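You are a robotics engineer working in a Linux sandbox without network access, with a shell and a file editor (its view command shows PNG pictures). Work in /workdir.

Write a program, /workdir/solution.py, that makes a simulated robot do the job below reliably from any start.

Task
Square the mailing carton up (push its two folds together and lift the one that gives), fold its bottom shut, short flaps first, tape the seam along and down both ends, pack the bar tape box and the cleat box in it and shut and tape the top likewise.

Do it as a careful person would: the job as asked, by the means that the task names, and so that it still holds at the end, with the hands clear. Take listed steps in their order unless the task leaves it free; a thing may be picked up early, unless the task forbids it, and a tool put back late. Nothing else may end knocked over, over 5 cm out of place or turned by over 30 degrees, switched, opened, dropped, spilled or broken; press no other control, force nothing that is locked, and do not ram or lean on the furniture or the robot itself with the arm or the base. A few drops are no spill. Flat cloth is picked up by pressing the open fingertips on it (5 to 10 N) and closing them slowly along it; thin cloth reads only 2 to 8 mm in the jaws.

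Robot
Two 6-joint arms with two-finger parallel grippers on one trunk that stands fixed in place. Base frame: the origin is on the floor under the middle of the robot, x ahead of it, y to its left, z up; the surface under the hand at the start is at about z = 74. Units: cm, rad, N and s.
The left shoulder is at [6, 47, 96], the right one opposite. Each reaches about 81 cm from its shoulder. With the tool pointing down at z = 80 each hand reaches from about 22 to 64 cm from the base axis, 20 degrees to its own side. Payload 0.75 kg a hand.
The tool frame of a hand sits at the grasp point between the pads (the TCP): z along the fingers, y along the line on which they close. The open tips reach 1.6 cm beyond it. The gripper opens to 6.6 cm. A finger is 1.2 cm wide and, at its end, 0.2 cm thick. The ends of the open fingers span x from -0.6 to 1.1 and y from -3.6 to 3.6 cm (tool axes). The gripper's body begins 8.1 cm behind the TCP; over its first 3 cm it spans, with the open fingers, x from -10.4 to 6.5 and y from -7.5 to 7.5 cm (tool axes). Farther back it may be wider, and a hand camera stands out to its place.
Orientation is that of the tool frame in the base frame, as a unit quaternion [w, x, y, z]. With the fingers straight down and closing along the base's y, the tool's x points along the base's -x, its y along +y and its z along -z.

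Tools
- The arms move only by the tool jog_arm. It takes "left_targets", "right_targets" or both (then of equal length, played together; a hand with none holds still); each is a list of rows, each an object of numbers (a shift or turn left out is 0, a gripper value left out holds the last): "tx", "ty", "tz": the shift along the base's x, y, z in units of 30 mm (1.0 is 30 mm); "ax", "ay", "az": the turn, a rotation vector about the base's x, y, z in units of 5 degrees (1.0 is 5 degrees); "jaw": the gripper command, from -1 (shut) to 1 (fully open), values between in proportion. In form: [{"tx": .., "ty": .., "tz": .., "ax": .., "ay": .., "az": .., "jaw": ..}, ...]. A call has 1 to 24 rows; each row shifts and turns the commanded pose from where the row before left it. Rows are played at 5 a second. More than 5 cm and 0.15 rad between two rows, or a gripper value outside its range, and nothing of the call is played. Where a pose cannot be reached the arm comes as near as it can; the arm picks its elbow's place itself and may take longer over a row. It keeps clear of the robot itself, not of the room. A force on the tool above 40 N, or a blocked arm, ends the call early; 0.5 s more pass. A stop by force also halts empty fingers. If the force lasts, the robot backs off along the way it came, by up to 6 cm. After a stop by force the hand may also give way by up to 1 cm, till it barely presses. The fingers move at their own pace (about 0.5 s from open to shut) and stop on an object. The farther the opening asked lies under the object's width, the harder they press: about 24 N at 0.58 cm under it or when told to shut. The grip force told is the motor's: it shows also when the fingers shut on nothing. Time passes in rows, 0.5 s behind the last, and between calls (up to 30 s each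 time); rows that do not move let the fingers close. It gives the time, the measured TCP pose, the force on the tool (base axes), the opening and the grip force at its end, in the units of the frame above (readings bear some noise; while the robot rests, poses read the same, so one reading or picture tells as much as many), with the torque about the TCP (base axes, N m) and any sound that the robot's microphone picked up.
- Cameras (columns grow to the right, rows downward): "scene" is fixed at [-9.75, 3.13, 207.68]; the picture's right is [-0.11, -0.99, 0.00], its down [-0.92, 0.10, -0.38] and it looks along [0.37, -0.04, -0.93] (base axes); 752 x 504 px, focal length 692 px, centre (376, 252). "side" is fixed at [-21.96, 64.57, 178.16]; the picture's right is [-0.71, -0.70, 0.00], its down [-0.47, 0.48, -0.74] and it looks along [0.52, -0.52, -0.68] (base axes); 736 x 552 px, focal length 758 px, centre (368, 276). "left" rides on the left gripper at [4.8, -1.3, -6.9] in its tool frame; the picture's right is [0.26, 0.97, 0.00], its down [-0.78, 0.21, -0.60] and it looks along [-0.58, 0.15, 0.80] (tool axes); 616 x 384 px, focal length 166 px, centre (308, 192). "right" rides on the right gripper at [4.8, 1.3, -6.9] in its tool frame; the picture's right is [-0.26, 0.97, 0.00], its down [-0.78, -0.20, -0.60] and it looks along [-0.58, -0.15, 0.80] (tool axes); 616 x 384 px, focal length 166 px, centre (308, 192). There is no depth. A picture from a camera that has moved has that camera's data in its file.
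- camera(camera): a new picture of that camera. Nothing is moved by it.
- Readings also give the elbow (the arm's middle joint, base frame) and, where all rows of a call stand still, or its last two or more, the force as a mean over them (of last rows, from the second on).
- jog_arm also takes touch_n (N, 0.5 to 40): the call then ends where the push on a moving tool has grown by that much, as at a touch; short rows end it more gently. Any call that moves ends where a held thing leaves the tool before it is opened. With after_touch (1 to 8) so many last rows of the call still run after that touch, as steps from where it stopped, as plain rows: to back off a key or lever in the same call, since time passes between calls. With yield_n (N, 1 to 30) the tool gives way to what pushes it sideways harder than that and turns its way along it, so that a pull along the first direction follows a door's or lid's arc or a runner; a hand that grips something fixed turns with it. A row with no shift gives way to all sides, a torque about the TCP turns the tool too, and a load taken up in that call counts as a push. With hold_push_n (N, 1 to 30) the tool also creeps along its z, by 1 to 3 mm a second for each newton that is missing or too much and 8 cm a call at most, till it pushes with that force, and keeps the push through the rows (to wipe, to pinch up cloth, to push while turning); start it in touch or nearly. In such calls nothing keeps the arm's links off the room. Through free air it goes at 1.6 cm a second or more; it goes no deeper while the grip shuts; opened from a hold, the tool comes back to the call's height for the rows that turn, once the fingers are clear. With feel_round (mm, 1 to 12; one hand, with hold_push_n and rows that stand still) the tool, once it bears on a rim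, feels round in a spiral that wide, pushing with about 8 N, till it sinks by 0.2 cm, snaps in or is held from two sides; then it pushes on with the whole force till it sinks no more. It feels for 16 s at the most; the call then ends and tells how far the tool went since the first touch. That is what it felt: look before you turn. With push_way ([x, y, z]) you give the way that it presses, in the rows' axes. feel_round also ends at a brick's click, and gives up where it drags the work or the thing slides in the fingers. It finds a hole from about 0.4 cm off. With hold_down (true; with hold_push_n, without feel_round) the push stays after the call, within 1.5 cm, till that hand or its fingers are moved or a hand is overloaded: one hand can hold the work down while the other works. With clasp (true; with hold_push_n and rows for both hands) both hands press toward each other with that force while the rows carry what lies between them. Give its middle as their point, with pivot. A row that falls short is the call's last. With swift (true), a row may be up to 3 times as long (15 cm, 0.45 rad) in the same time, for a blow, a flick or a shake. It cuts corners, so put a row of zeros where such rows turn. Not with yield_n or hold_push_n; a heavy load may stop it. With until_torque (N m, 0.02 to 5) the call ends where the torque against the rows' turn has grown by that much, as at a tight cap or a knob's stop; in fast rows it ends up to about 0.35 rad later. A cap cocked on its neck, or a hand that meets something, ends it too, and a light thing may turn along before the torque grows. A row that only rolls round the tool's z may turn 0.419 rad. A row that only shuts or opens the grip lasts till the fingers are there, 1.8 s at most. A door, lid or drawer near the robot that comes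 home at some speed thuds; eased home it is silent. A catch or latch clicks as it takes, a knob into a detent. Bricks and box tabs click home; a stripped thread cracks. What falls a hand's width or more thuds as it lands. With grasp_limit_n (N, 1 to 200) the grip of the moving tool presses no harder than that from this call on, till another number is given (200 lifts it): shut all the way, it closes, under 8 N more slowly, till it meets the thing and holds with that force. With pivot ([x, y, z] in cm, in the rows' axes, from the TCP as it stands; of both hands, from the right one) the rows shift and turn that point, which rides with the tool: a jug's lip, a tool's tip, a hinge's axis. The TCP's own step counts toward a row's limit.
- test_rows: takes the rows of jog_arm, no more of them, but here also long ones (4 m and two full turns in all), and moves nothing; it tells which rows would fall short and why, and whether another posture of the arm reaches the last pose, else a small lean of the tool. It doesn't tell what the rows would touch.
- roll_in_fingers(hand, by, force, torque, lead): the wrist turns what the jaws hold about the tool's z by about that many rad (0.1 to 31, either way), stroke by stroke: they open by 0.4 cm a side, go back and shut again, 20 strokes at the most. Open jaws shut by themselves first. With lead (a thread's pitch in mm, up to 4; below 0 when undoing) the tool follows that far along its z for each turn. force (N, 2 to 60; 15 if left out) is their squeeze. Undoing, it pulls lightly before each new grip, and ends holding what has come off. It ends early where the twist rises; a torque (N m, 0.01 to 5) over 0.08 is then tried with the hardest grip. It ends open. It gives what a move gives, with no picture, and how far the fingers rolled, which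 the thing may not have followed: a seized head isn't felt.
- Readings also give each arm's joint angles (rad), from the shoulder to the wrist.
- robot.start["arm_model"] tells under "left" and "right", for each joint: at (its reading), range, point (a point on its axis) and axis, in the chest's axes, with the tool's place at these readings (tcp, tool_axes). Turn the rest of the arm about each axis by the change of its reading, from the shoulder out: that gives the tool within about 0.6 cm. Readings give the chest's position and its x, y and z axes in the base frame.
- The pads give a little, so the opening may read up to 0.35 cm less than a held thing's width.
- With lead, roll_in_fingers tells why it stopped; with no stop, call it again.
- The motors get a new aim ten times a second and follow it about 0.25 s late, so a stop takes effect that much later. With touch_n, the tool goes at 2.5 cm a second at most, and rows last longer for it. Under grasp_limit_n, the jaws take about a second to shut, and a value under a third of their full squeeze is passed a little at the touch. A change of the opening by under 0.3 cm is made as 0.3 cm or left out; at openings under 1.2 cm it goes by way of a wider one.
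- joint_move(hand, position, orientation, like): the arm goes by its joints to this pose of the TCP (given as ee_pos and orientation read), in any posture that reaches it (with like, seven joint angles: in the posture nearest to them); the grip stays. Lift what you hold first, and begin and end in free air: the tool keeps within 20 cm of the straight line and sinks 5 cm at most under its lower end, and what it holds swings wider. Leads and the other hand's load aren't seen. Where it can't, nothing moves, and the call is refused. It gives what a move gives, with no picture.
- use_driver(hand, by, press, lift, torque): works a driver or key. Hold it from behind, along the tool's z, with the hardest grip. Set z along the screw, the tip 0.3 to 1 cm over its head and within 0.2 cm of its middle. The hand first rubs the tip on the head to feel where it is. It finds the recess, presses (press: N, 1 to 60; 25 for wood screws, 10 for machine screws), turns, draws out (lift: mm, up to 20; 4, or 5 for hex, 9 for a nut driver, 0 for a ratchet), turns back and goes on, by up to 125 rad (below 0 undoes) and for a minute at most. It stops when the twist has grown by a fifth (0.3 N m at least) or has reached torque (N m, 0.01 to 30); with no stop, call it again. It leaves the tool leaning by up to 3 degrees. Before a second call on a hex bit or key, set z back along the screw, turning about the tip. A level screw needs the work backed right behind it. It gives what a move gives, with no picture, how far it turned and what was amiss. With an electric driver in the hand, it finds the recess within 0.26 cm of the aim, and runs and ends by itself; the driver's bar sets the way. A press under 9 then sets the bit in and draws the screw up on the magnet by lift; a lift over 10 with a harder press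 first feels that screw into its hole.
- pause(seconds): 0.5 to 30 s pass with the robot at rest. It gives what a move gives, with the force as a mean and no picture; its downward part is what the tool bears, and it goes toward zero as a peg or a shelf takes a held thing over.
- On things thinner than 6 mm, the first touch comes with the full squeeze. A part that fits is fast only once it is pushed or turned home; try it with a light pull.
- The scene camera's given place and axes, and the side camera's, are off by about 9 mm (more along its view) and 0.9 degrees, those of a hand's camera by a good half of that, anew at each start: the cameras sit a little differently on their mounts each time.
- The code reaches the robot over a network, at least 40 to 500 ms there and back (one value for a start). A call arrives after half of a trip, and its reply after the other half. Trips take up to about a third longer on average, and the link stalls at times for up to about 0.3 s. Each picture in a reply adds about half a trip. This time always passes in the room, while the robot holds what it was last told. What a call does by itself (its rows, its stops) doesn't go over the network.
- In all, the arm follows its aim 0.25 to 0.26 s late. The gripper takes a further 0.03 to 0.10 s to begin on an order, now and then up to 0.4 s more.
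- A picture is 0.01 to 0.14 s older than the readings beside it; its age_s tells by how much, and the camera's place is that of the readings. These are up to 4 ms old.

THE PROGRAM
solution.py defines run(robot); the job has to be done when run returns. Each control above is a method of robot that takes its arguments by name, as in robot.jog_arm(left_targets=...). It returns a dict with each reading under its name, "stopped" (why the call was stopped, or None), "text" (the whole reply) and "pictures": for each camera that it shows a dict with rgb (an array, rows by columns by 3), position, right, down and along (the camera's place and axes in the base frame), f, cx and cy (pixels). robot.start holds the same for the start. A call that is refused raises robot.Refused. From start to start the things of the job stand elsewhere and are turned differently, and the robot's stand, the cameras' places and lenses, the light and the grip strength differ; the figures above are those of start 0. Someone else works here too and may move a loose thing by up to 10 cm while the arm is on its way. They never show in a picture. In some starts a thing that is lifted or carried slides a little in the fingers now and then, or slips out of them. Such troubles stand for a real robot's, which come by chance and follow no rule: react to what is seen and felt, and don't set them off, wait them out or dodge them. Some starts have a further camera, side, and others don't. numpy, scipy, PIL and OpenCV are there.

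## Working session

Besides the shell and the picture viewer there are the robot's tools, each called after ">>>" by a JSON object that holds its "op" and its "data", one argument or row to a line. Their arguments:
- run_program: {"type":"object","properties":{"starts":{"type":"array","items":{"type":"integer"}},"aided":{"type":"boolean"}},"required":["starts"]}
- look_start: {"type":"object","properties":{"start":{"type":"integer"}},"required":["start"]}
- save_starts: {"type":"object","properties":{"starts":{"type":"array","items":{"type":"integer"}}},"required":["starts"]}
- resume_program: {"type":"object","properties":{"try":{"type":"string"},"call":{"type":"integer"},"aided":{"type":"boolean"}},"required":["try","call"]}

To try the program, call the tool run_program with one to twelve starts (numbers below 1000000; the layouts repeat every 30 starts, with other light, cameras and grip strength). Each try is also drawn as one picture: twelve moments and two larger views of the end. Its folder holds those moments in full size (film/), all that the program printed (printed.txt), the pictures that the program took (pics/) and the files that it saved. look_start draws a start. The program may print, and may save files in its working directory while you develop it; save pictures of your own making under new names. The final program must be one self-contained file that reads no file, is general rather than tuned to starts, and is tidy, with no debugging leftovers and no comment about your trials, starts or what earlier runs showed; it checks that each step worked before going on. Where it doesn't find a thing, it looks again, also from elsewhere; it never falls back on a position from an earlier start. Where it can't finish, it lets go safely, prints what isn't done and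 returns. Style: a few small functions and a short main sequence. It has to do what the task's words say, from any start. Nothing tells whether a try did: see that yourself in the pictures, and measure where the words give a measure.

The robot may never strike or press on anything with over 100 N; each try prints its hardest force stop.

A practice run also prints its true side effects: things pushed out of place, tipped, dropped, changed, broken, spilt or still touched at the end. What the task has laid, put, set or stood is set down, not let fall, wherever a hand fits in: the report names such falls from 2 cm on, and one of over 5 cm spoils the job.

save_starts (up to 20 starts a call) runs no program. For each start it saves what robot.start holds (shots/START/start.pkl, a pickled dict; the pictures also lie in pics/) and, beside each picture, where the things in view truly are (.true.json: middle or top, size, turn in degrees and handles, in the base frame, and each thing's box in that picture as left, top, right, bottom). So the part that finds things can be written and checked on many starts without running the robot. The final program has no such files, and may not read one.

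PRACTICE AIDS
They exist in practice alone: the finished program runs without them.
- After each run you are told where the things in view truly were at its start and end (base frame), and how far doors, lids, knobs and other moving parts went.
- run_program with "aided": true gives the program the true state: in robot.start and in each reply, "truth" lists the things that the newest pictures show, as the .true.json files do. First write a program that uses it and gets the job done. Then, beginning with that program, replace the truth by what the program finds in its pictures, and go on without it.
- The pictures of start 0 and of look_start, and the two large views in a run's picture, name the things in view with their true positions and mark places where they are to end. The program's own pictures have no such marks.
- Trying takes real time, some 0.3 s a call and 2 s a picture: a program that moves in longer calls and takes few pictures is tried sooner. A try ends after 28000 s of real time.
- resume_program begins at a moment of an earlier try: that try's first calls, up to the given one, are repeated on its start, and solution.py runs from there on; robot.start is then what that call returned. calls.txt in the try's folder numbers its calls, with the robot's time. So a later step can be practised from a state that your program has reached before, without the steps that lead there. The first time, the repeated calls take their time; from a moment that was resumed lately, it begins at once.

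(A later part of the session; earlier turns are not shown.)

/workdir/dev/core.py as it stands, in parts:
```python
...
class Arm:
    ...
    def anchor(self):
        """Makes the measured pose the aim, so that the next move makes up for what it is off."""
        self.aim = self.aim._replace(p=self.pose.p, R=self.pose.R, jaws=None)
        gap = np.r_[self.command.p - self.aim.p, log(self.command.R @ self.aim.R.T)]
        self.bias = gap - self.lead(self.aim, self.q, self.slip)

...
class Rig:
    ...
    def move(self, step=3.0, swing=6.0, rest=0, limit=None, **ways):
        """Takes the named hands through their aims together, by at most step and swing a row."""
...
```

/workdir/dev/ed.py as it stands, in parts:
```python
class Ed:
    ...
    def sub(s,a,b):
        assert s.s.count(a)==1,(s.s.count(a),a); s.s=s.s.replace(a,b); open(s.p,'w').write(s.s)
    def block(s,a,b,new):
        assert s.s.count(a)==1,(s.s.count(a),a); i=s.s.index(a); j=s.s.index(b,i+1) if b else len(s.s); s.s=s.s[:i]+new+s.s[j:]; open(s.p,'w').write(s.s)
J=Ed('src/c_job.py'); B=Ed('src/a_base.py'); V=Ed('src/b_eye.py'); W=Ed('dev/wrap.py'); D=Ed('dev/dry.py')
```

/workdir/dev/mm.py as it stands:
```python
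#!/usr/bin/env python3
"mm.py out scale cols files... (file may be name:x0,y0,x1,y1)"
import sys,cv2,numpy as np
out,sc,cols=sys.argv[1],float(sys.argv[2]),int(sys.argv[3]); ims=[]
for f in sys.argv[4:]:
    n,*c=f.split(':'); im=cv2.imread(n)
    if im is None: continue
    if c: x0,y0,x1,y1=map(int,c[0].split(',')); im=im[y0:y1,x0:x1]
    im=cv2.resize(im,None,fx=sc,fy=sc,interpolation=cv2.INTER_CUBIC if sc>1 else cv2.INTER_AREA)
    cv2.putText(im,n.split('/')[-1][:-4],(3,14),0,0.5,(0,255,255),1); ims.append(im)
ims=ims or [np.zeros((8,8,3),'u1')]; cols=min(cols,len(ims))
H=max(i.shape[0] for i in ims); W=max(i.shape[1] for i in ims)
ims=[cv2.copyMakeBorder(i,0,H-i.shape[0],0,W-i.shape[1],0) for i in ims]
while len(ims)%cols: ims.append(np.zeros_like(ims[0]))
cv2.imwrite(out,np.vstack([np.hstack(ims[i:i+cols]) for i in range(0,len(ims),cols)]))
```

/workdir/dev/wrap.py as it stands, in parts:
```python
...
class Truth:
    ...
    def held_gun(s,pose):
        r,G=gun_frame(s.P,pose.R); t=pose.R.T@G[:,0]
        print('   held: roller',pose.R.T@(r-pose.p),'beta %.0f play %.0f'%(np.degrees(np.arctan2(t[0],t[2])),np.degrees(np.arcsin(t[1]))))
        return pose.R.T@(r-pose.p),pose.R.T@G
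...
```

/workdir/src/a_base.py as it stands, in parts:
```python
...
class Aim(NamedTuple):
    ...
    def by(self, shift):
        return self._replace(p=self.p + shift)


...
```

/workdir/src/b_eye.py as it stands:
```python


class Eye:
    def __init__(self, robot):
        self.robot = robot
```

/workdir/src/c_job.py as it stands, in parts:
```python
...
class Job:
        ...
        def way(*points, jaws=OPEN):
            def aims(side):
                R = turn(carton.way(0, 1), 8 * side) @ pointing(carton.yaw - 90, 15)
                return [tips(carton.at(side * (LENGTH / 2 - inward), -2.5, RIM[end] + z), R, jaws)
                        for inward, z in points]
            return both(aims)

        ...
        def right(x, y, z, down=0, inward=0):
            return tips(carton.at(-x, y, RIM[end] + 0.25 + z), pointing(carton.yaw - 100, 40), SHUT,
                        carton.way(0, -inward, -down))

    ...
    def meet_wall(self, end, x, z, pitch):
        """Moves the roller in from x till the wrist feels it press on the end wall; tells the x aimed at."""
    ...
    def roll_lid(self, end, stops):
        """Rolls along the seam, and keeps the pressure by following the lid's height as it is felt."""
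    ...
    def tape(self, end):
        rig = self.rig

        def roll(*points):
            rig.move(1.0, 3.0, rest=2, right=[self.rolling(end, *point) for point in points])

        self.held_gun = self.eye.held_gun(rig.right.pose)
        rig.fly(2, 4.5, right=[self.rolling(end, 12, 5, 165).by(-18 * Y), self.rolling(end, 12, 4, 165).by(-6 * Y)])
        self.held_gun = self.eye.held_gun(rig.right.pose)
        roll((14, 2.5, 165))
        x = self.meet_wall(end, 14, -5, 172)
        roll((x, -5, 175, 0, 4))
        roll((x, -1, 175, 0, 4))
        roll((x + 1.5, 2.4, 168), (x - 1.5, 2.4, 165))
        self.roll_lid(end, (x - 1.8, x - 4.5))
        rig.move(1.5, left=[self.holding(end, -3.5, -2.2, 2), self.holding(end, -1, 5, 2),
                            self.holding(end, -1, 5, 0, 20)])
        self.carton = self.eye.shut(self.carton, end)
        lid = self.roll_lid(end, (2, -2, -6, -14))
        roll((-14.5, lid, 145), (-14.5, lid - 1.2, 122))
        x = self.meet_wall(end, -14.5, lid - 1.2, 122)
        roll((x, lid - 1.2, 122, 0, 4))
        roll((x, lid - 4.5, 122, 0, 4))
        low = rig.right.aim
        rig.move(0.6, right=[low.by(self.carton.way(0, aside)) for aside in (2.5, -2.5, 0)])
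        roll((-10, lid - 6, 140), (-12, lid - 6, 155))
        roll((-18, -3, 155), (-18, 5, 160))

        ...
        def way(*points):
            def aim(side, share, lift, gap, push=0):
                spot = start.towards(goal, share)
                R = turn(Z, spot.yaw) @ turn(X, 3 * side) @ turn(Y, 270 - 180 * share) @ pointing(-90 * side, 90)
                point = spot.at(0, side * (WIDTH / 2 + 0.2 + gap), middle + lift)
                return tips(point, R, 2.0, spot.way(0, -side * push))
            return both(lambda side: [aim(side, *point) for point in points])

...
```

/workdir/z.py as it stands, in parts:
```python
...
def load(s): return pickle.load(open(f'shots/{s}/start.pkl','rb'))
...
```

```bash
cd /workdir && python3 dev/mm.py m.png 1.3 3 runs/097_start9/w209.png:150,0,560,330 runs/097_start9/w213.png:150,0,560,330 runs/097_start9/w219.png:150,0,560,330 runs/097_start9/w223.png:150,0,560,330 runs/097_start9/w225.png:150,0,560,330 runs/097_start9/w227.png:150,0,560,330; grep -n "roller" runs/072*/log.txt | tail -22; ls runs/072* | head -50; grep -n "def tape" -A32 hist/core_075.py 2>/dev/null | head -50; ls hist
```

```text
11:      roller [11.7 -0.3 -5.3] u 171 lean 3 beta 25 play 0 (42.8, -19.5, 176.0)
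13:      roller [11.7 -0.5 -5.2] u 170 lean 3 beta 25 play -1 (42.8, -19.5, 176.0)
15:      roller [11.6  0.2 -4.6] u 171 lean 3 beta 26 play -2 (42.8, -19.4, 176.0)
17:      roller [11.6  0.3 -0.6] u 171 lean 3 beta 26 play -2 (42.8, -19.5, 176.0)
19:      roller [ 9. -0.  2.] u 164 lean 3 beta 25 play -0 (42.8, -19.4, 176.0)
21:      roller [ 8.7 -0.4  1.2] u 161 lean 2 beta 26 play -0 (42.8, -19.5, 176.0)
23:      roller [ 6.8 -0.9  1.2] u 161 lean 2 beta 25 play -0 (42.8, -19.5, 176.0)
25:      roller [ 3.8 -1.   1.2] u 161 lean 1 beta 25 play -0 (42.8, -19.5, 176.0)
30:      roller [ 1.3 -1.1  1.2] u 161 lean 1 beta 26 play -0 (42.8, -19.4, 176.0)
32:      roller [-1.7 -1.   1.2] u 161 lean 1 beta 26 play -0 (42.8, -19.4, 176.0)
34:      roller [-5.  -1.1  1.2] u 161 lean 1 beta 26 play 0 (42.8, -19.4, 176.0)
36:      roller [-13.9  -1.4  -0. ] u 163 lean -1 beta 26 play 0 (42.8, -19.4, 176.0)
38:      roller [-13.8  -0.3   0.1] u 120 lean 1 beta 26 play 1 (42.8, -19.4, 176.0)
40:      roller [-13.8  -0.3  -0. ] u 120 lean 1 beta 26 play 1 (42.8, -19.4, 176.0)
42:      roller [-11.9  -0.2   0.1] u 120 lean 1 beta 26 play 1 (42.8, -19.4, 176.0)
44:      roller [-11.4  -0.2   0. ] u 120 lean 1 beta 26 play 1 (42.8, -19.4, 176.0)
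46:      roller [-11.4   0.2  -0.1] u 121 lean 2 beta 26 play 2 (42.8, -19.4, 176.0)
48:      roller [-11.8   0.5  -1.3] u 125 lean 3 beta 26 play 5 (42.8, -19.4, 176.0)
50:      roller [-11.6   0.2  -1.5] u 126 lean 2 beta 26 play 6 (42.8, -19.4, 176.0)
52:      roller [-11.6  -0.4  -5.3] u 127 lean 1 beta 26 play 7 (42.8, -19.4, 176.0)
54:      roller [-13.8   0.2  -5.9] u 159 lean 3 beta 25 play 6 (42.8, -19.4, 176.0)
56:      roller [-19.2  -0.1   5.1] u 164 lean 3 beta 25 play 6 (42.8, -19.4, 176.0)
153_held_gun.pk
153_held_gun.png
157_held_gun.pk
157_held_gun.png
182_shut.pk
182_shut.png
218_gun.pk
218_gun.png
221_shut.pk
221_shut.png
calls.txt
ck_back1.n
ck_back1.pkl
ck_over.n
ck_over.pkl
ck_tape1.n
ck_tape1.pkl
film
film.png
i_far.pk
i_far.png
i_near.pk
i_near.png
log.txt
moves.txt
pics
printed.txt
solution.py
w159.pk
w159.png
w161.pk
w161.png
w163.pk
w163.png
w165.pk
w165.png
w167.pk
w167.png
w169.pk
w169.png
w171.pk
w171.png
w173.pk
w173.png
w175.pk
w175.png
w177.pk
w177.png
w179.pk
w179.png
core_089.py
core_090.py
core_091.py
core_092.py
core_093.py
core_094.py
core_095.py
core_096.py
core_097.py
core_098.py[ WARN:0@0.012] global loadsave.cpp:275 findDecoder imread_('runs/097_start9/w209.png'): can't open/read file: check file path/integrity
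[ WARN:0@0.012] global loadsave.cpp:275 findDecoder imread_('runs/097_start9/w213.png'): can't open/read file: check file path/integrity
[ WARN:0@0.012] global loadsave.cpp:275 findDecoder imread_('runs/097_start9/w219.png'): can't open/read file: check file path/integrity
[ WARN:0@0.012] global loadsave.cpp:275 findDecoder imread_('runs/097_start9/w223.png'): can't open/read file: check file path/integrity
[ WARN:0@0.012] global loadsave.cpp:275 findDecoder imread_('runs/097_start9/w225.png'): can't open/read file: check file path/integrity
[ WARN:0@0.012] global loadsave.cpp:275 findDecoder imread_('runs/097_start9/w227.png'): can't open/read file: check file path/integrity
```

View /workdir/m.png

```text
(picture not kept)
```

```bash
cd /workdir && python3 dev/mm.py m.png 1.0 3 runs/097_start9/w208.png runs/097_start9/w214.png runs/097_start9/w220.png runs/097_start9/w224.png runs/097_start9/w226.png runs/097_start9/w228.png; python3 -c "
import json;print(json.dumps(json.load(open(sorted(__import__('glob').glob('/workdir/shots/9/pics/*scene*.true.json'))[0])))[:6000])"
```

```text
{"time_s": 0.0, "things": [{"name": "mailing carton", "centre": [43.7, -9.6, 74.2], "size": [20.0, 10.1, 0.4], "yaw": -48.0, "tilt": 0, "foot_top_z": [74.0, 74.3], "box": [370, 241, 458, 333]}, {"name": "bar tape box", "centre": [52.0, 12.0, 76.5], "size": [11.0, 5.2, 5.0], "yaw": -90.0, "tilt": 0, "foot_top_z": [74.0, 79.0], "box": [239, 307, 304, 398]}, {"name": "mailing carton inside", "top": [40.4, -12.6, 81.3], "size": [18.8, 12.8], "yaw": -48.0}, {"name": "cleat box", "centre": [41.8, 11.4, 75.5], "size": [9.5, 4.8, 3.0], "yaw": -82.0, "tilt": 0, "foot_top_z": [74.0, 77.0], "box": [313, 370, 365, 429]}, {"name": "mailing carton left bottom flap", "centre": [35.6, -13.0, 74.8], "handles":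 [[35.1, -16.5, 74.9]], "moves": "turns", "axis": [0.67, -0.74, 0.03], "pivot": [38.2, -10.6, 74.8], "now": 0.0, "shut_open": [90.0, 0.0], "box": [435, 222, 502, 317]}, {"name": "mailing carton front bottom flap", "centre": [37.3, -15.5, 74.2], "handles": [[33.1, -14.9, 74.2]], "moves": "turns", "axis": [-0.67, 0.74, 0.0], "pivot": [39.9, -13.1, 74.2], "now": 0.0, "shut_open": [90.0, 0.0], "box": [436, 219, 504, 318]}, {"name": "mailing carton left wall", "centre": [41.7, -7.4, 74.8], "moves": "turns", "axis": [-0.74, -0.67, 0.0], "pivot": [46.4, -12.6, 74.9], "now": 2.0, "shut_open": [90.0, 0.0], "box": [372, 229, 455, 332]}, {"name": "mailing carton back bottom flap", "centre": [46.7, -25.8, 75.1], "handles": [[46.9, -30.0, 75.1]], "moves": "turns", "axis": [0.67, -0.74, 0.0], "pivot": [49.4, -23.4, 75.1], "now": 0.0, "shut_open": [90.0, 0.0], "box": [411, 114, 482, 227]}, {"name": "mailing carton back wall", "centre": [53.1, -20.0, 75.1], "moves": "turns", "axis": [-0.74, -0.67, 0.0], "pivot": [59.8, -27.4, 74.9], "now": 178.0, "shut_open": [90.0, 0.0], "box": [346, 111, 438, 241]}, {"name": "mailing carton left top flap", "centre": [47.8, -1.9, 74.8], "handles": [[49.8, 0.0, 74.8]], "moves": "turns", "axis": [-0.67, 0.74, -0.03], "pivot": [45.1, -4.3, 74.8], "now": 0.0, "shut_open": [90.0, 0.0], "box": [326, 242, 391, 336]}, {"name": "mailing carton front top flap", "centre": [50.1, -3.8, 74.2], "handles": [[52.1, -2.0, 74.2]], "moves": "turns", "axis": [0.67, -0.74, 0.0], "pivot": [47.4, -6.2, 74.2], "now": 0.0, "shut_open": [90.0, 0.0], "box": [323, 239, 387, 336]}, {"name": "mailing carton back top flap", "centre": [59.5, -14.2, 75.1], "handles": [[61.5, -12.3, 75.1]], "moves": "turns", "axis": [-0.67, 0.74, 0.0], "pivot": [56.9, -16.6, 75.1], "now": 0.0, "shut_open":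 [90.0, 0.0], "box": [302, 123, 370, 247]}, {"name": "red tape gun", "centre": [46.1, -50.5, 76.9], "size": [30.7, 12.5, 5.8], "yaw": 11.0, "tilt": 0, "foot_top_z": [74.0, 79.8], "handles": [[37.3, -53.9, 76.9]], "box": [444, 0, 579, 76]}]}
```

View /workdir/m.png

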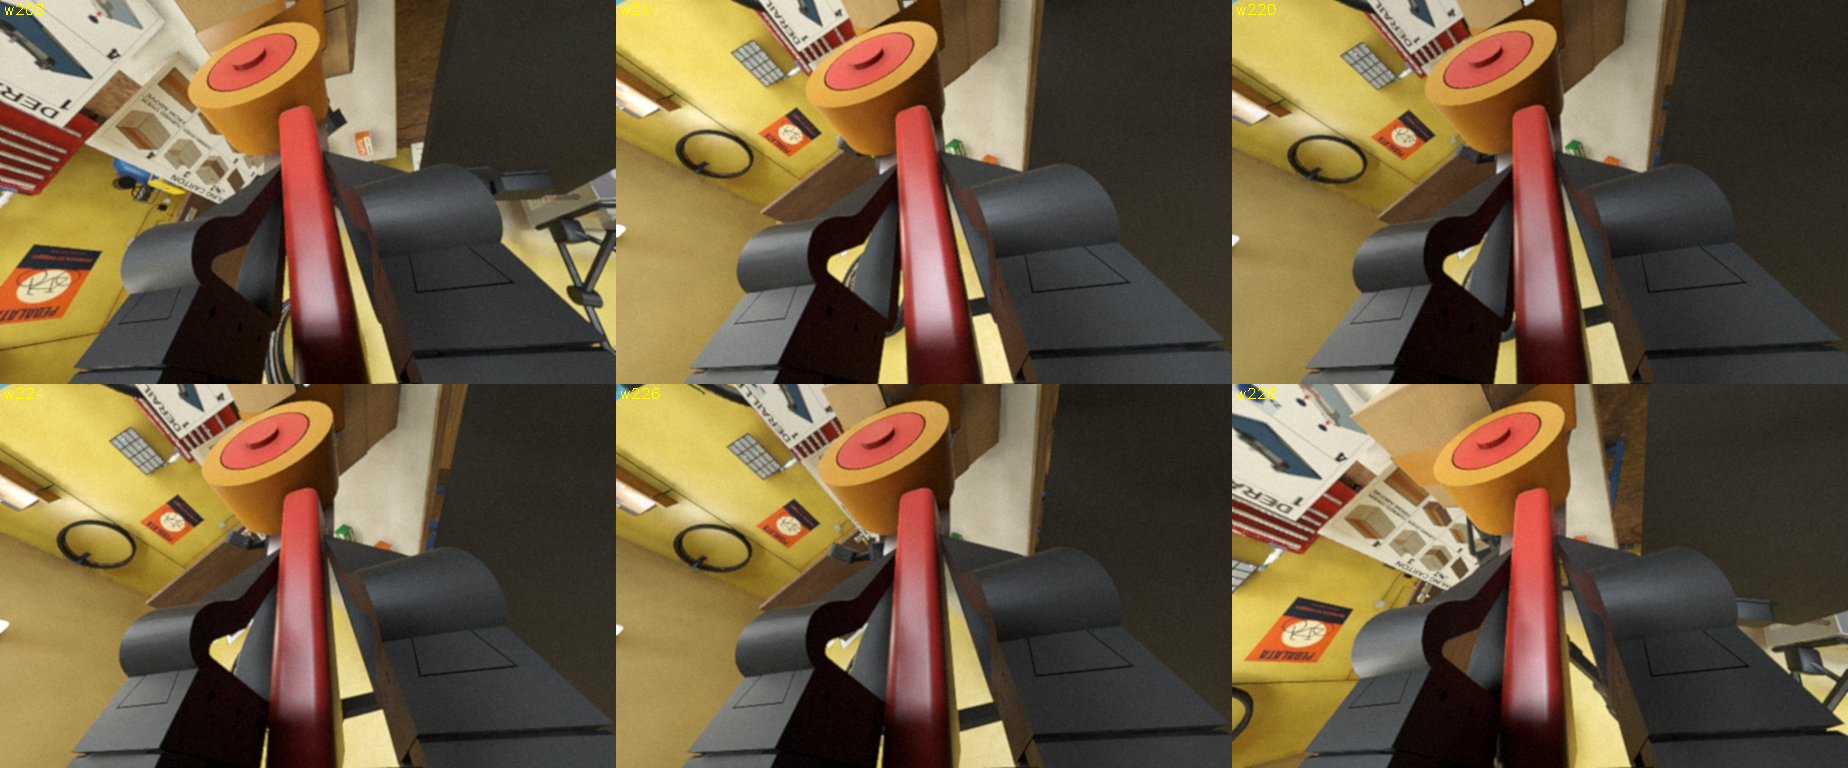

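```bash
cd /workdir && PYTHONPATH=dev python3 - <<'E'
from ed import *
J.sub('''        low = rig.right.aim
        rig.move(0.6, right=[low.by(self.carton.way(0, aside)) for aside in (2.5, -2.5, 0)])
''','')
J.block('''        lid = self.roll_lid(end, (2, -2, -6, -14))''','''        roll((-18, -3, 155), (-18, 5, 160))''','''        lid = self.roll_lid(end, (2, -2, -6, -14))
        roll((-14.5, lid, 145), (-14.5, lid - 0.5, 120))
        self.held_gun = self.eye.held_gun(rig.right.pose)
        x = self.meet_wall(end, -14.5, -0.5, 120)
        roll((x, -0.5, 120, 0, 4))
        roll((x, -4.2, 120, 0, 4))
        roll((-10, -5.5, 140), (-12, -5.5, 155))
''')
E
grep -n "def tape" -A32 src/c_job.py | tail -14; cat dev/ed.py; dev/prep from=095_start9:tape1 to=over inspect=both watch=tape1 cam=right
```

```text
364-        roll((-14.5, lid, 145), (-14.5, lid - 0.5, 120))
365-        self.held_gun = self.eye.held_gun(rig.right.pose)
366-        x = self.meet_wall(end, -14.5, -0.5, 120)
367-        roll((x, -0.5, 120, 0, 4))
368-        roll((x, -4.2, 120, 0, 4))
369-        roll((-10, -5.5, 140), (-12, -5.5, 155))
370-        roll((-18, -3, 155), (-18, 5, 160))
371-
372-    def finish_tape(self, end):
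373-        self.put_gun_back()
374-        self.rig.stand_back()
375-        self.carton = self.eye.shut(self.carton, end)
376-
377-    # ---- turning over and packing
class Ed:
    def __init__(s,p): s.p='/workdir/'+p; s.s=open(s.p).read()
    def sub(s,a,b):
        assert s.s.count(a)==1,(s.s.count(a),a); s.s=s.s.replace(a,b); open(s.p,'w').write(s.s)
    def block(s,a,b,new):
        assert s.s.count(a)==1,(s.s.count(a),a); i=s.s.index(a); j=s.s.index(b,i+1) if b else len(s.s); s.s=s.s[:i]+new+s.s[j:]; open(s.p,'w').write(s.s)
J=Ed('src/c_job.py'); B=Ed('src/a_base.py'); V=Ed('src/b_eye.py'); W=Ed('dev/wrap.py'); D=Ed('dev/dry.py')
resume 095_start9 call 172
```

>>> {"op": "resume_program", "data": {
  "try": "095_start9",
  "call": 172,
  "aided": true
}}

```text
start 9: the program ran to its end; ended at 397 s after 71 calls; force stops 0; side effects: mail carton back bottom is still touched; mail gun is still touched; picture: runs/099_start9/film.png
truly, at the start (base frame, cm): mailing carton middle [43.7, -9.6, 74.2], turned -48.0 degrees; bar tape box middle [52.0, 12.0, 76.5], turned -90.0 degrees; mailing carton inside top [40.4, -12.6, 81.3], turned -48.0 degrees; cleat box middle [41.8, 11.4, 75.5], turned -82.0 degrees; mailing carton left bottom flap middle [35.6, -13.0, 74.8], turned to 0.0 degrees (shut 90.0, open 0.0); mailing carton front bottom flap middle [37.3, -15.5, 74.2], turned to 0.0 degrees (shut 90.0, open 0.0); mailing carton left wall middle [41.7, -7.4, 74.8], turned to 2.0 degrees (shut 90.0, open 0.0); mailing carton back bottom flap middle [46.7, -25.8, 75.1], turned to 0.0 degrees (shut 90.0, open 0.0); mailing carton back wall middle [53.1, -20.0, 75.1], turned to 178.0 degrees (shut 90.0, open 0.0); mailing carton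 left top flap middle [47.8, -1.9, 74.8], turned to 0.0 degrees (shut 90.0, open 0.0); mailing carton front top flap middle [50.1, -3.8, 74.2], turned to 0.0 degrees (shut 90.0, open 0.0); mailing carton back top flap middle [59.5, -14.2, 75.1], turned to 0.0 degrees (shut 90.0, open 0.0); red tape gun middle [46.1, -50.5, 76.9], turned 11.0 degrees
truly, at the end (base frame, cm): mailing carton middle [39.3, -22.7, 86.1], turned -9.0 degrees; bar tape box middle [52.0, 27.0, 76.5], turned -87.0 degrees; mailing carton inside top [40.3, -15.6, 90.6], turned -9.0 degrees; cleat box middle [35.3, 27.1, 75.5], turned -89.0 degrees; mailing carton back bottom flap middle [40.9, -12.0, 91.1], turned to 91.1 degrees (shut 90.0, open 0.0); mailing carton back wall middle [41.4, -8.5, 86.1], turned to 90.1 degrees (shut 90.0, open 0.0); mailing carton right bottom flap middle [46.9, -16.6, 90.1], turned to 101.7 degrees (shut 90.0, open 0.0); red tape gun middle [26.2, -14.0, 103.6], turned -6.0 degrees; mailing carton front bottom flap middle [39.8, -19.2, 91.1], turned to 91.1 degrees (shut 90.0, open 0.0); mailing carton left bottom flap middle [33.7, -14.6, 90.1], turned to 101.7 degrees (shut 90.0, open 0.0); mailing carton right wall middle [50.4, -17.1, 86.1], turned to 89.9 degrees (shut 90.0, open 0.0); mailing carton left wall middle [30.3, -14.1, 86.1], turned to 89.9 degrees (shut 90.0, open 0.0); mailing carton back top flap middle [41.4, -8.8, 77.5], turned to 4.1 degrees (shut 90.0, open 0.0); mailing carton right top flap middle [50.4, -17.1, 77.9], turned to 0.6 degrees (shut 90.0, open 0.0); mailing carton left top flap middle [30.2, -14.1, 77.9], turned to -1.0 degrees (shut 90.0, open 0.0); carton leaflet middle [83.6, 3.0, 87.3], turned -93.0 degrees
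truly, parts that move: mailing carton left bottom flap turns from 90 (shut) to 0 (open) degrees: 0 at the start, 0 to 102 on the way, 101.7 at the end; mailing carton front bottom flap turns from 90 (shut) to 0 (open) degrees: 0 at the start, 0 to 91.2 on the way, 91.1 at the end; mailing carton left wall turns from 90 (shut) to 0 (open) degrees: 2 at the start, 2 to 89.9 on the way, 89.9 at the end; mailing carton back bottom flap turns from 90 (shut) to 0 (open) degrees: 0 at the start, 0 to 91.2 on the way, 91.1 at the end; mailing carton back wall turns from 90 (shut) to 0 (open) degrees: 178 at the start, 90.1 to 178 on the way, 90.1 at the end; mailing carton left top flap turns from 90 (shut) to 0 (open) degrees: 0 at the start, -1 to 0 on the way, -1 at the end; mailing carton front top flap turns from 90 (shut) to 0 (open) degrees: 0 at the start, 0 to 4.6 on the way, 4.6 at the end; mailing carton back top flap turns from 90 (shut) to 0 (open) degrees: 0 at the start, 0 to 5.3 on the way, 4.1 at the end
```

```bash
cd /workdir && d=$(ls -d runs/* | tail -1); grep -A1 -E "held|meet_wall|tape:" $d/log.txt | grep -E "roller|held" | tail -16 | cut -c1-150; python3 dev/mm.py m.png 1.2 2 $d/i_bottom_near.png $d/i_bottom_far.png
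```

```text
      roller [-13.9  -3.   -1.3] u 122 lean -4 beta 27 play 4 (40.3, -15.5, 171.0)
   held: roller [10.32  5.6  18.9 ] beta 27 play 4
      roller [-13.8  -0.2   0.8] u 118 lean 2 beta 27 play 5 (40.3, -15.6, 171.0)
      roller [-11.8  -0.2   0.7] u 118 lean 1 beta 27 play 4 (40.3, -15.6, 171.0)
      roller [-11.1  -0.1   0.7] u 118 lean 2 beta 27 play 4 (40.3, -15.6, 171.0)
      roller [-10.5  -0.1   0.9] u 118 lean 2 beta 27 play 4 (40.3, -15.6, 171.0)
      roller [-9.8 -0.1  1.1] u 118 lean 2 beta 27 play 5 (40.3, -15.6, 171.0)
      roller [-9.1 -0.1  1.1] u 118 lean 2 beta 27 play 5 (40.3, -15.6, 171.0)
      roller [-8.3  0.1  1.1] u 118 lean 2 beta 26 play 5 (40.3, -15.6, 171.0)
      roller [-7.6 -0.   1.1] u 118 lean 2 beta 27 play 5 (40.3, -15.6, 171.0)
      roller [-6.9 -0.   1.1] u 118 lean 2 beta 27 play 5 (40.3, -15.6, 171.0)
      roller [-6.2  0.   1.1] u 118 lean 2 beta 27 play 5 (40.3, -15.6, 171.0)
      roller [-5.4 -0.1  1.1] u 118 lean 2 beta 27 play 5 (40.3, -15.6, 171.0)
      roller [-4.5 -0.1  1.2] u 118 lean 2 beta 27 play 4 (40.3, -15.6, 171.0)
      roller [-4.   0.2  1.2] u 118 lean 2 beta 26 play 4 (40.3, -15.6, 171.0)
TROUBLE tape1 the roller does not meet the end wall [('<lambda>', 748), ('tape', 684), ('meet_wall', 652)][ WARN:0@0.007] global loadsave.cpp:275 findDecoder imread_('runs/099_start9/i_bottom_near.png'): can't open/read file: check file path/integrity
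[ WARN:0@0.008] global loadsave.cpp:275 findDecoder imread_('runs/099_start9/i_bottom_far.png'): can't open/read file: check file path/integrity
```

View /workdir/m.png

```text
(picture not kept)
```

```bash
cd /workdir && PYTHONPATH=dev python3 - <<'E'
from ed import *
J.block('''        x = self.meet_wall(end, -14.5, -0.5, 120)''','''        roll((-18, -3, 155), (-18, 5, 160))''','''        roll((-14.5, -1, 120))
        rig.right.anchor()
        x = self.meet_wall(end, -14.5, -1, 120)
        roll((x, -1, 120, 0, 4))
        roll((x, -3.8, 120, 0, 4))
        roll((-10, -5.5, 140), (-12, -5.5, 155))
''')
E
dev/prep from=095_start9:tape1 to=over inspect=both watch=tape1 cam=right
```

```text
resume 095_start9 call 172
```

>>> {"op": "resume_program", "data": {
  "try": "095_start9",
  "call": 172,
  "aided": true
}}

```text
start 9: the program ran to its end; ended at 456 s after 82 calls; force stops 0; side effects: none; picture: runs/100_start9/film.png
truly, at the start (base frame, cm): mailing carton middle [43.7, -9.6, 74.2], turned -48.0 degrees; bar tape box middle [52.0, 12.0, 76.5], turned -90.0 degrees; mailing carton inside top [40.4, -12.6, 81.3], turned -48.0 degrees; cleat box middle [41.8, 11.4, 75.5], turned -82.0 degrees; mailing carton left bottom flap middle [35.6, -13.0, 74.8], turned to 0.0 degrees (shut 90.0, open 0.0); mailing carton front bottom flap middle [37.3, -15.5, 74.2], turned to 0.0 degrees (shut 90.0, open 0.0); mailing carton left wall middle [41.7, -7.4, 74.8], turned to 2.0 degrees (shut 90.0, open 0.0); mailing carton back bottom flap middle [46.7, -25.8, 75.1], turned to 0.0 degrees (shut 90.0, open 0.0); mailing carton back wall middle [53.1, -20.0, 75.1], turned to 178.0 degrees (shut 90.0, open 0.0); mailing carton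 left top flap middle [47.8, -1.9, 74.8], turned to 0.0 degrees (shut 90.0, open 0.0); mailing carton front top flap middle [50.1, -3.8, 74.2], turned to 0.0 degrees (shut 90.0, open 0.0); mailing carton back top flap middle [59.5, -14.2, 75.1], turned to 0.0 degrees (shut 90.0, open 0.0); red tape gun middle [46.1, -50.5, 76.9], turned 11.0 degrees
truly, at the end (base frame, cm): mailing carton middle [39.2, -23.0, 86.1], turned -9.0 degrees; bar tape box middle [52.0, 27.0, 76.5], turned -87.0 degrees; mailing carton inside top [40.3, -15.9, 90.6], turned -9.0 degrees; cleat box middle [35.3, 27.1, 75.5], turned -89.0 degrees; mailing carton front bottom flap middle [39.8, -19.4, 91.2], turned to 91.0 degrees (shut 90.0, open 0.0); mailing carton left bottom flap middle [33.7, -14.9, 90.2], turned to 100.2 degrees (shut 90.0, open 0.0); mailing carton left wall middle [30.2, -14.4, 86.1], turned to 89.9 degrees (shut 90.0, open 0.0); mailing carton right bottom flap middle [46.9, -16.9, 90.2], turned to 100.4 degrees (shut 90.0, open 0.0); mailing carton back bottom flap middle [40.8, -12.3, 91.1], turned to 91.1 degrees (shut 90.0, open 0.0); mailing carton front top flap middle [39.2, -22.9, 77.5], turned to 1.5 degrees (shut 90.0, open 0.0); mailing carton right wall middle [50.4, -17.4, 86.1], turned to 89.9 degrees (shut 90.0, open 0.0); red tape gun middle [47.3, -50.7, 76.9], turned 7.0 degrees; mailing carton left top flap middle [30.2, -14.3, 77.9], turned to -1.0 degrees (shut 90.0, open 0.0); mailing carton back wall middle [41.4, -8.8, 86.1], turned to 90.1 degrees (shut 90.0, open 0.0); mailing carton right top flap middle [50.3, -17.4, 77.9], turned to 0.5 degrees (shut 90.0, open 0.0); mailing carton back top flap middle [41.3, -8.9, 77.5], turned to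 1.8 degrees (shut 90.0, open 0.0)
truly, parts that move: mailing carton left bottom flap turns from 90 (shut) to 0 (open) degrees: 0 at the start, 0 to 101.3 on the way, 100.2 at the end; mailing carton front bottom flap turns from 90 (shut) to 0 (open) degrees: 0 at the start, 0 to 91.1 on the way, 91 at the end; mailing carton left wall turns from 90 (shut) to 0 (open) degrees: 2 at the start, 2 to 89.9 on the way, 89.9 at the end; mailing carton back bottom flap turns from 90 (shut) to 0 (open) degrees: 0 at the start, 0 to 91.1 on the way, 91.1 at the end; mailing carton back wall turns from 90 (shut) to 0 (open) degrees: 178 at the start, 90.1 to 178 on the way, 90.1 at the end; mailing carton left top flap turns from 90 (shut) to 0 (open) degrees: 0 at the start, -1 to 0 on the way, -1 at the end; mailing carton front top flap turns from 90 (shut) to 0 (open) degrees: 0 at the start, 0 to 4.6 on the way, 1.5 at the end; mailing carton back top flap turns from 90 (shut) to 0 (open) degrees: 0 at the start, 0 to 4.6 on the way, 1.8 at the end
```

```bash
cd /workdir && d=$(ls -d runs/* | tail -1); grep -A1 -E "held|meet_wall|tape:" $d/log.txt | grep -E "roller|held" | tail -14 | cut -c1-150; python3 dev/mm.py m.png 1.2 2 $d/i_bottom_near.png $d/i_bottom_far.png
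```

```text
      roller [11.5 -1.1 -5.4] u 171 lean 1 beta 23 play -2 (40.3, -15.8, 171.0)
      roller [11.6 -0.6 -1.5] u 170 lean 2 beta 22 play -3 (40.3, -15.8, 171.0)
      roller [ 8.4 -1.1  1.4] u 165 lean 0 beta 23 play 1 (40.3, -15.8, 171.0)
      roller [-13.5  -3.4  -0.7] u 120 lean -6 beta 28 play 3 (40.3, -15.7, 171.0)
   held: roller [10.83  5.23 18.88] beta 28 play 3
      roller [-13.7  -0.4   0.5] u 118 lean 1 beta 28 play 3 (40.3, -15.7, 171.0)
      roller [-14.3   0.2  -0.9] u 120 lean 2 beta 28 play 3 (40.3, -15.7, 171.0)
      roller [-12.5   0.1  -1.2] u 121 lean 2 beta 29 play 4 (40.3, -15.7, 171.0)
      roller [-11.7   0.1  -0.9] u 120 lean 2 beta 29 play 3 (40.3, -15.8, 171.0)
      roller [-11.6   0.3  -1.4] u 121 lean 2 beta 29 play 4 (40.3, -15.8, 171.0)
      roller [-11.6   0.3  -1.9] u 123 lean 2 beta 28 play 6 (40.3, -15.8, 171.0)
      roller [-11.5   0.1  -4.7] u 123 lean 2 beta 28 play 6 (40.3, -15.8, 171.0)
      roller [-13.6   1.2  -5.6] u 159 lean 5 beta 26 play 7 (40.3, -15.8, 171.0)
      roller [-19.6   1.5   5. ] u 164 lean 5 beta 26 play 7 (40.3, -15.8, 171.0)
```

View /workdir/m.png

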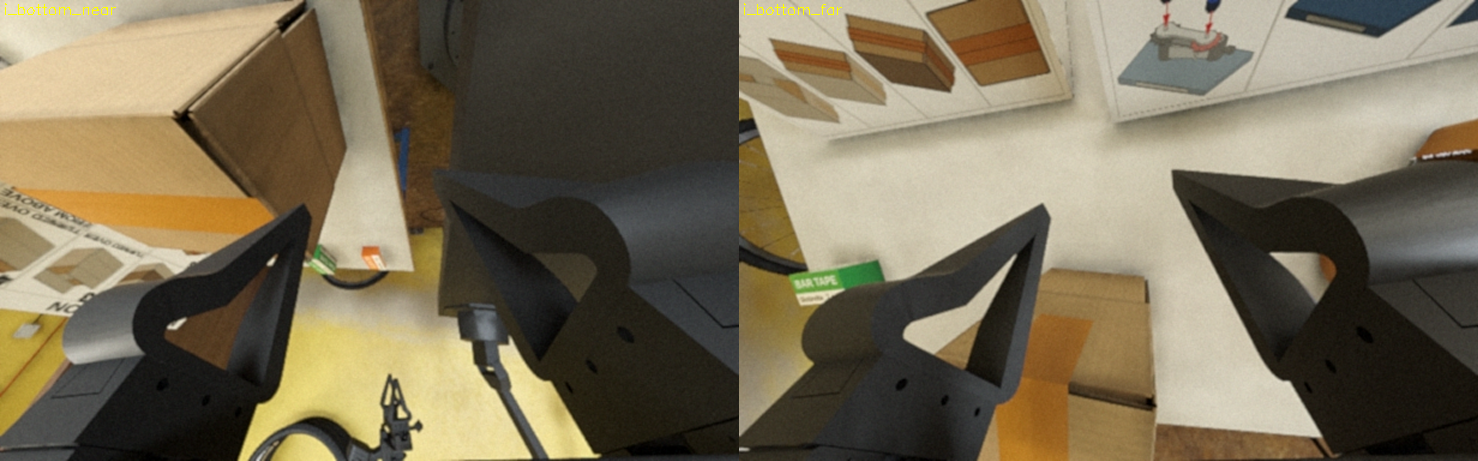

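```bash
cd /workdir && python3 - <<'E'
import cv2,numpy as np
o=[]
for f in ['runs/100_start9/i_bottom_near.png','runs/098_start9/i_bottom_near.png','runs/072_start1/i_near.png']:
    a=cv2.imread(f)[60:260,120:340]; a=(255*(a/255.)**0.6).astype(np.uint8); o.append(cv2.resize(a,None,fx=3,fy=3,interpolation=cv2.INTER_CUBIC))
cv2.imwrite('m.png',np.hstack(o))
E
```

```text
(no output)
```

View /workdir/m.png

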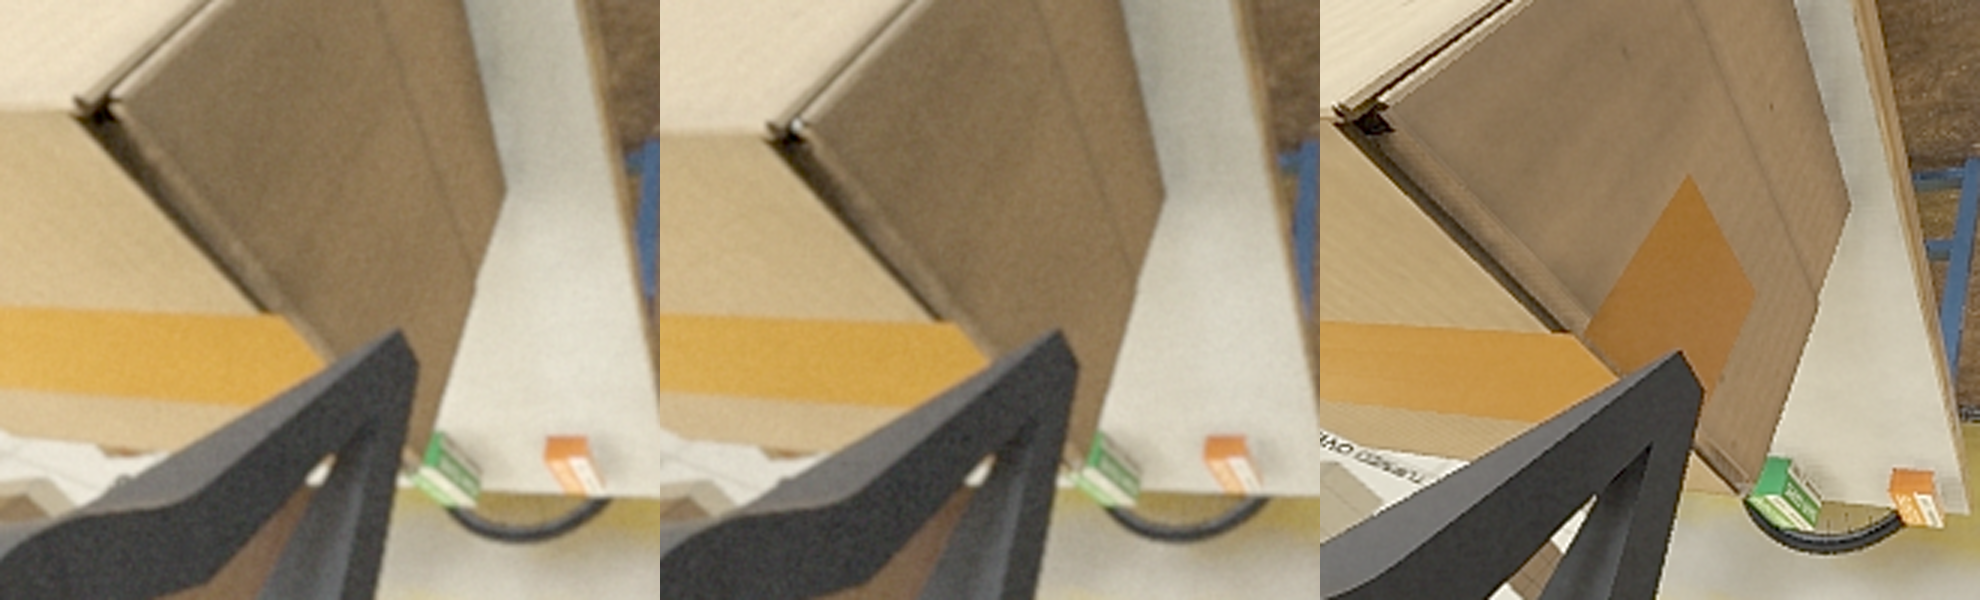

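```bash
cd /workdir && sed -n '26,57p' runs/072_start1/log.txt | cut -c1-140; echo; grep -A1 -E "roll_lid|meet_wall|tape:" runs/100_start9/log.txt | grep -v "^--" | tail -32 | cut -c1-140; cat runs/072_start1/calls.txt | sed -n '195,215p' | cut -c1-200
```

```text
#180 tape:654 L [ 44.8 -11.9  92.2] d[ 0.3 -0.1 -0.1] F[ 0.  3. 22.] T[-0.33  0.76 -0.03] w6.6
      box [42.5, -26.6, 86.1] yaw -4 tilt 90 wall 92.6 b:90,91,90,90 t:0,0,1,0
  see 182 shut (42.8, -19.4, 176.0) box [42.5, -26.6, 86.1] yaw -4 tilt 90 wall 92.6 b:90,91,90,90 t:0,0,1,0
#183 roll_lid:635 R [ 40.4 -20.9 113.3] d[ 0.5 -0.5 -0.1] F[8. 2. 8.] T[-0.08 -0.32  0.15] w2.16
      roller [ 1.3 -1.1  1.2] u 161 lean 1 beta 26 play -0 (42.8, -19.4, 176.0)
#185 roll_lid:635 R [ 37.4 -20.6 113.3] d[ 0.5 -0.4 -0. ] F[7. 1. 7.] T[-0.05 -0.26  0.12] w2.16
      roller [-1.7 -1.   1.2] u 161 lean 1 beta 26 play -0 (42.8, -19.4, 176.0)
#187 roll_lid:635 R [ 34.4 -20.4 113.3] d[ 0.5 -0.5  0. ] F[6. 2. 7.] T[-0.07 -0.24  0.14] w2.16
      roller [-5.  -1.1  1.2] u 161 lean 1 beta 26 play 0 (42.8, -19.4, 176.0)
#189 roll_lid:635 R [ 26.  -19.6 112.2] d[ 0.1 -0.3 -1.1] F[ 6.  4. -0.] T[0.11 0.12 0.08] w2.16
      roller [-13.9  -1.4  -0. ] u 163 lean -1 beta 26 play 0 (42.8, -19.4, 176.0)
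#191 tape:658 R [ 12.8 -18.2 104.8] d[ 0.3 -0.1  0.8] F[0. 1. 0.] T[-0.13  0.5   0.1 ] w2.16
      roller [-13.8  -0.3   0.1] u 120 lean 1 beta 26 play 1 (42.8, -19.4, 176.0)
#193 meet_wall:623 R [ 12.8 -18.2 104.8] d[ 0.3 -0.2  0.8] F[ 1.  0. -1.] T[-0.08  0.52  0.09] w2.16
      roller [-13.8  -0.3  -0. ] u 120 lean 1 beta 26 play 1 (42.8, -19.4, 176.0)
#195 meet_wall:626 R [ 14.6 -18.3 104.8] d[ 0.2 -0.2  0.9] F[-4.  5. -4.] T[ 0.07  0.49 -0.25] w2.16
      roller [-11.9  -0.2   0.1] u 120 lean 1 beta 26 play 1 (42.8, -19.4, 176.0)
#197 meet_wall:626 R [ 15.3 -18.3 104.8] d[ 0.1 -0.1  0.9] F[-5.  5. -4.] T[ 0.07  0.52 -0.22] w2.16
      roller [-11.4  -0.2   0. ] u 120 lean 1 beta 26 play 1 (42.8, -19.4, 176.0)
#199 meet_wall:626 R [ 15.5 -18.2 105.1] d[-0.4  0.1  1.1] F[-8.  4. -2.] T[ 0.    0.65 -0.27] w2.16
      roller [-11.4   0.2  -0.1] u 121 lean 2 beta 26 play 2 (42.8, -19.4, 176.0)
#201 meet_wall:626 R [ 16.1 -18.2 104.8] d[-0.4  0.1  0.9] F[-7.  4. -4.] T[ 0.07  0.9  -0.16] w2.2
      roller [-11.8   0.5  -1.3] u 125 lean 3 beta 26 play 5 (42.8, -19.4, 176.0)
#203 tape:660 R [ 16.5 -18.4 104.8] d[-0.1 -0.1  0.9] F[-6.  4. -5.] T[0.07 1.27 0.33] w2.24
      roller [-11.6   0.2  -1.5] u 126 lean 2 beta 26 play 6 (42.8, -19.4, 176.0)
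#205 tape:661 R [ 16.6 -18.5 101.2] d[-0.  -0.2  0.6] F[-7.  1.  1.] T[-0.14  1.31 -0.12] w2.24
      roller [-11.6  -0.4  -5.3] u 127 lean 1 beta 26 play 7 (42.8, -19.4, 176.0)
#207 tape:662 R [ 24.8 -19.2 106. ] d[-0.3  0.   0.5] F[-5. -5. -5.] T[ 0.18  0.27 -0.02] w2.24
      roller [-13.8   0.2  -5.9] u 159 lean 3 beta 25 play 6 (42.8, -19.4, 176.0)
#209 tape:663 R [ 21.  -19.  117.4] d[ 0.1 -0.1  0.4] F[ -3.  -4. -10.] T[ 0.15  0.1  -0.1 ] w2.24
      roller [-19.2  -0.1   5.1] u 164 lean 3 beta 25 play 6 (42.8, -19.4, 176.0)
== back1 210 t 396.7 real 149

#200 roll_lid:658 R [ 43.2 -17.2 113.6] d[ 0.6 -0.5  0. ] F[ 7.  4. 10.] T[-0.02 -0.39  0.15] w2.16
      roller [ 6.2 -1.1  1.1] u 162 lean -0 beta 23 play 2 (40.3, -15.6, 171.0)
#202 tape:678 L [42.7 -8.4 92.9] d[ 0.2 -0.1  0.5] F[-6.  8. 27.] T[-0.37  0.84 -0.12] w6.59
      box [39.3, -22.7, 86.1] yaw -9 tilt 90 wall 89.9  z:12.1,12.1,12.1 b:101,101,91,91 t:-1,1,5,4
#205 roll_lid:658 R [ 40.  -16.4 113.6] d[ 0.6 -0.6  0.6] F[ 6.  3. 13.] T[-0.2  -0.37  0.17] w2.16
      roller [ 3.  -0.5  1.1] u 162 lean 0 beta 23 play 2 (40.3, -15.6, 171.0)
#207 roll_lid:658 R [ 35.7 -15.6 113.7] d[ 0.3 -0.5  0.1] F[6. 4. 8.] T[-0.02 -0.37  0.12] w2.16
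      roller [-1.8 -0.9  1.1] u 163 lean -1 beta 24 play 2 (40.3, -15.6, 171.0)
#209 roll_lid:658 R [ 31.8 -14.9 113.8] d[ 0.4 -0.4  0.1] F[6. 5. 9.] T[ 0.   -0.3   0.18] w2.16
      roller [-5.8 -0.8  1.1] u 163 lean -1 beta 24 play 2 (40.3, -15.7, 171.0)
#211 roll_lid:658 R [ 23.4 -13.6 112.5] d[-0.1 -0.3 -1.3] F[ 4.  7. -1.] T[0.14 0.15 0.09] w2.16
      roller [-15.3  -1.9  -0.3] u 165 lean -4 beta 25 play 2 (40.3, -15.7, 171.0)
#213 tape:682 R [ 10.2 -11.8 105.2] d[ 0.1 -0.2  0.7] F[-0.  1. -1.] T[0.02 0.56 0.14] w2.16
      roller [-13.5  -3.4  -0.7] u 120 lean -6 beta 28 play 3 (40.3, -15.7, 171.0)
#217 tape:684 R [  9.2 -11.2 105.6] d[ 0.1 -0.3  0.7] F[-3.  8. -4.] T[-0.1   0.43 -0.1 ] w2.16
      roller [-13.7  -0.4   0.5] u 118 lean 1 beta 28 play 3 (40.3, -15.7, 171.0)
#219 meet_wall:646 R [  9.1 -11.  104.8] d[ 0.  -0.1 -0. ] F[ 0.  1. -1.] T[ 0.01  0.2  -0.02] w2.16
      roller [-14.3   0.2  -0.9] u 120 lean 2 beta 28 play 3 (40.3, -15.7, 171.0)
#221 meet_wall:649 R [ 11.2 -11.2 104.7] d[ 0.1 -0.  -0.1] F[-4.  7. -5.] T[ 0.06  0.46 -0.2 ] w2.16
      roller [-12.5   0.1  -1.2] u 121 lean 2 beta 29 play 4 (40.3, -15.7, 171.0)
#223 meet_wall:649 R [ 11.8 -11.4 104.8] d[ 0.1 -0.1 -0. ] F[-4.  7. -6.] T[ 0.05  0.43 -0.22] w2.16
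      roller [-11.7   0.1  -0.9] u 120 lean 2 beta 29 play 3 (40.3, -15.8, 171.0)
#225 meet_wall:649 R [ 12.3 -11.4 104.8] d[-0.2 -0.  -0. ] F[-6.  6. -4.] T[ 0.03  0.7  -0.26] w2.16
      roller [-11.6   0.3  -1.4] u 121 lean 2 beta 29 play 4 (40.3, -15.8, 171.0)
#227 tape:687 R [ 12.7 -11.5 104.9] d[ 0.2 -0.1  0. ] F[-7.  8. -4.] T[ 0.02  0.85 -0.09] w2.2
      roller [-11.6   0.3  -1.9] u 123 lean 2 beta 28 play 6 (40.3, -15.8, 171.0)
#229 tape:688 R [ 12.7 -11.6 102.1] d[ 0.2 -0.1  0. ] F[-5.  1.  1.] T[-0.01  0.86 -0.17] w2.2
      roller [-11.5   0.1  -4.7] u 123 lean 2 beta 28 play 6 (40.3, -15.8, 171.0)
#231 tape:689 R [ 22.7 -13.6 107.1] d[-0.1 -0.2 -0.5] F[-3.  0. -9.] T[-0.15  0.21 -0.19] w2.2
      roller [-13.6   1.2  -5.6] u 159 lean 5 beta 26 play 7 (40.3, -15.8, 171.0)
#233 tape:690 R [ 18.7 -12.8 117.8] d[-0.  -0.  -0.6] F[ -2.  -6. -11.] T[ 0.1   0.14 -0.09] w2.2
      roller [-19.6   1.5   5. ] u 164 lean 5 beta 26 play 7 (40.3, -15.8, 171.0)
195 378.4 s jog_arm
196 378.7 s camera
197 380.0 s jog_arm
198 380.3 s camera
199 381.6 s jog_arm
200 381.9 s camera
201 383.2 s jog_arm
202 383.5 s camera
203 385.2 s jog_arm
204 385.5 s camera
205 387.7 s jog_arm
206 387.9 s camera
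207 391.9 s jog_arm
208 392.2 s camera
209 396.7 s jog_arm
210 397.0 s camera
211 402.8 s jog_arm
212 408.4 s jog_arm
213 411.1 s jog_arm
214 413.1 s jog_arm
215 416.1 s jog_arm
```

```bash
cd /workdir && ls runs/100_start9/*held* && python3 dev/mm.py m.png 1.5 2 runs/100_start9/179_held_gun_scene.png:100,0,716,384 runs/100_start9/178_held_gun_right.png runs/100_start9/216_held_gun_scene.png:100,0,716,384 runs/100_start9/215_held_gun_right.png
```

```text
runs/100_start9/173_held_gun_right.pk
runs/100_start9/173_held_gun_right.png
runs/100_start9/174_held_gun_scene.pk
runs/100_start9/174_held_gun_scene.png
runs/100_start9/178_held_gun_right.pk
runs/100_start9/178_held_gun_right.png
runs/100_start9/179_held_gun_scene.pk
runs/100_start9/179_held_gun_scene.png
runs/100_start9/215_held_gun_right.pk
runs/100_start9/215_held_gun_right.png
runs/100_start9/216_held_gun_scene.pk
runs/100_start9/216_held_gun_scene.png
```

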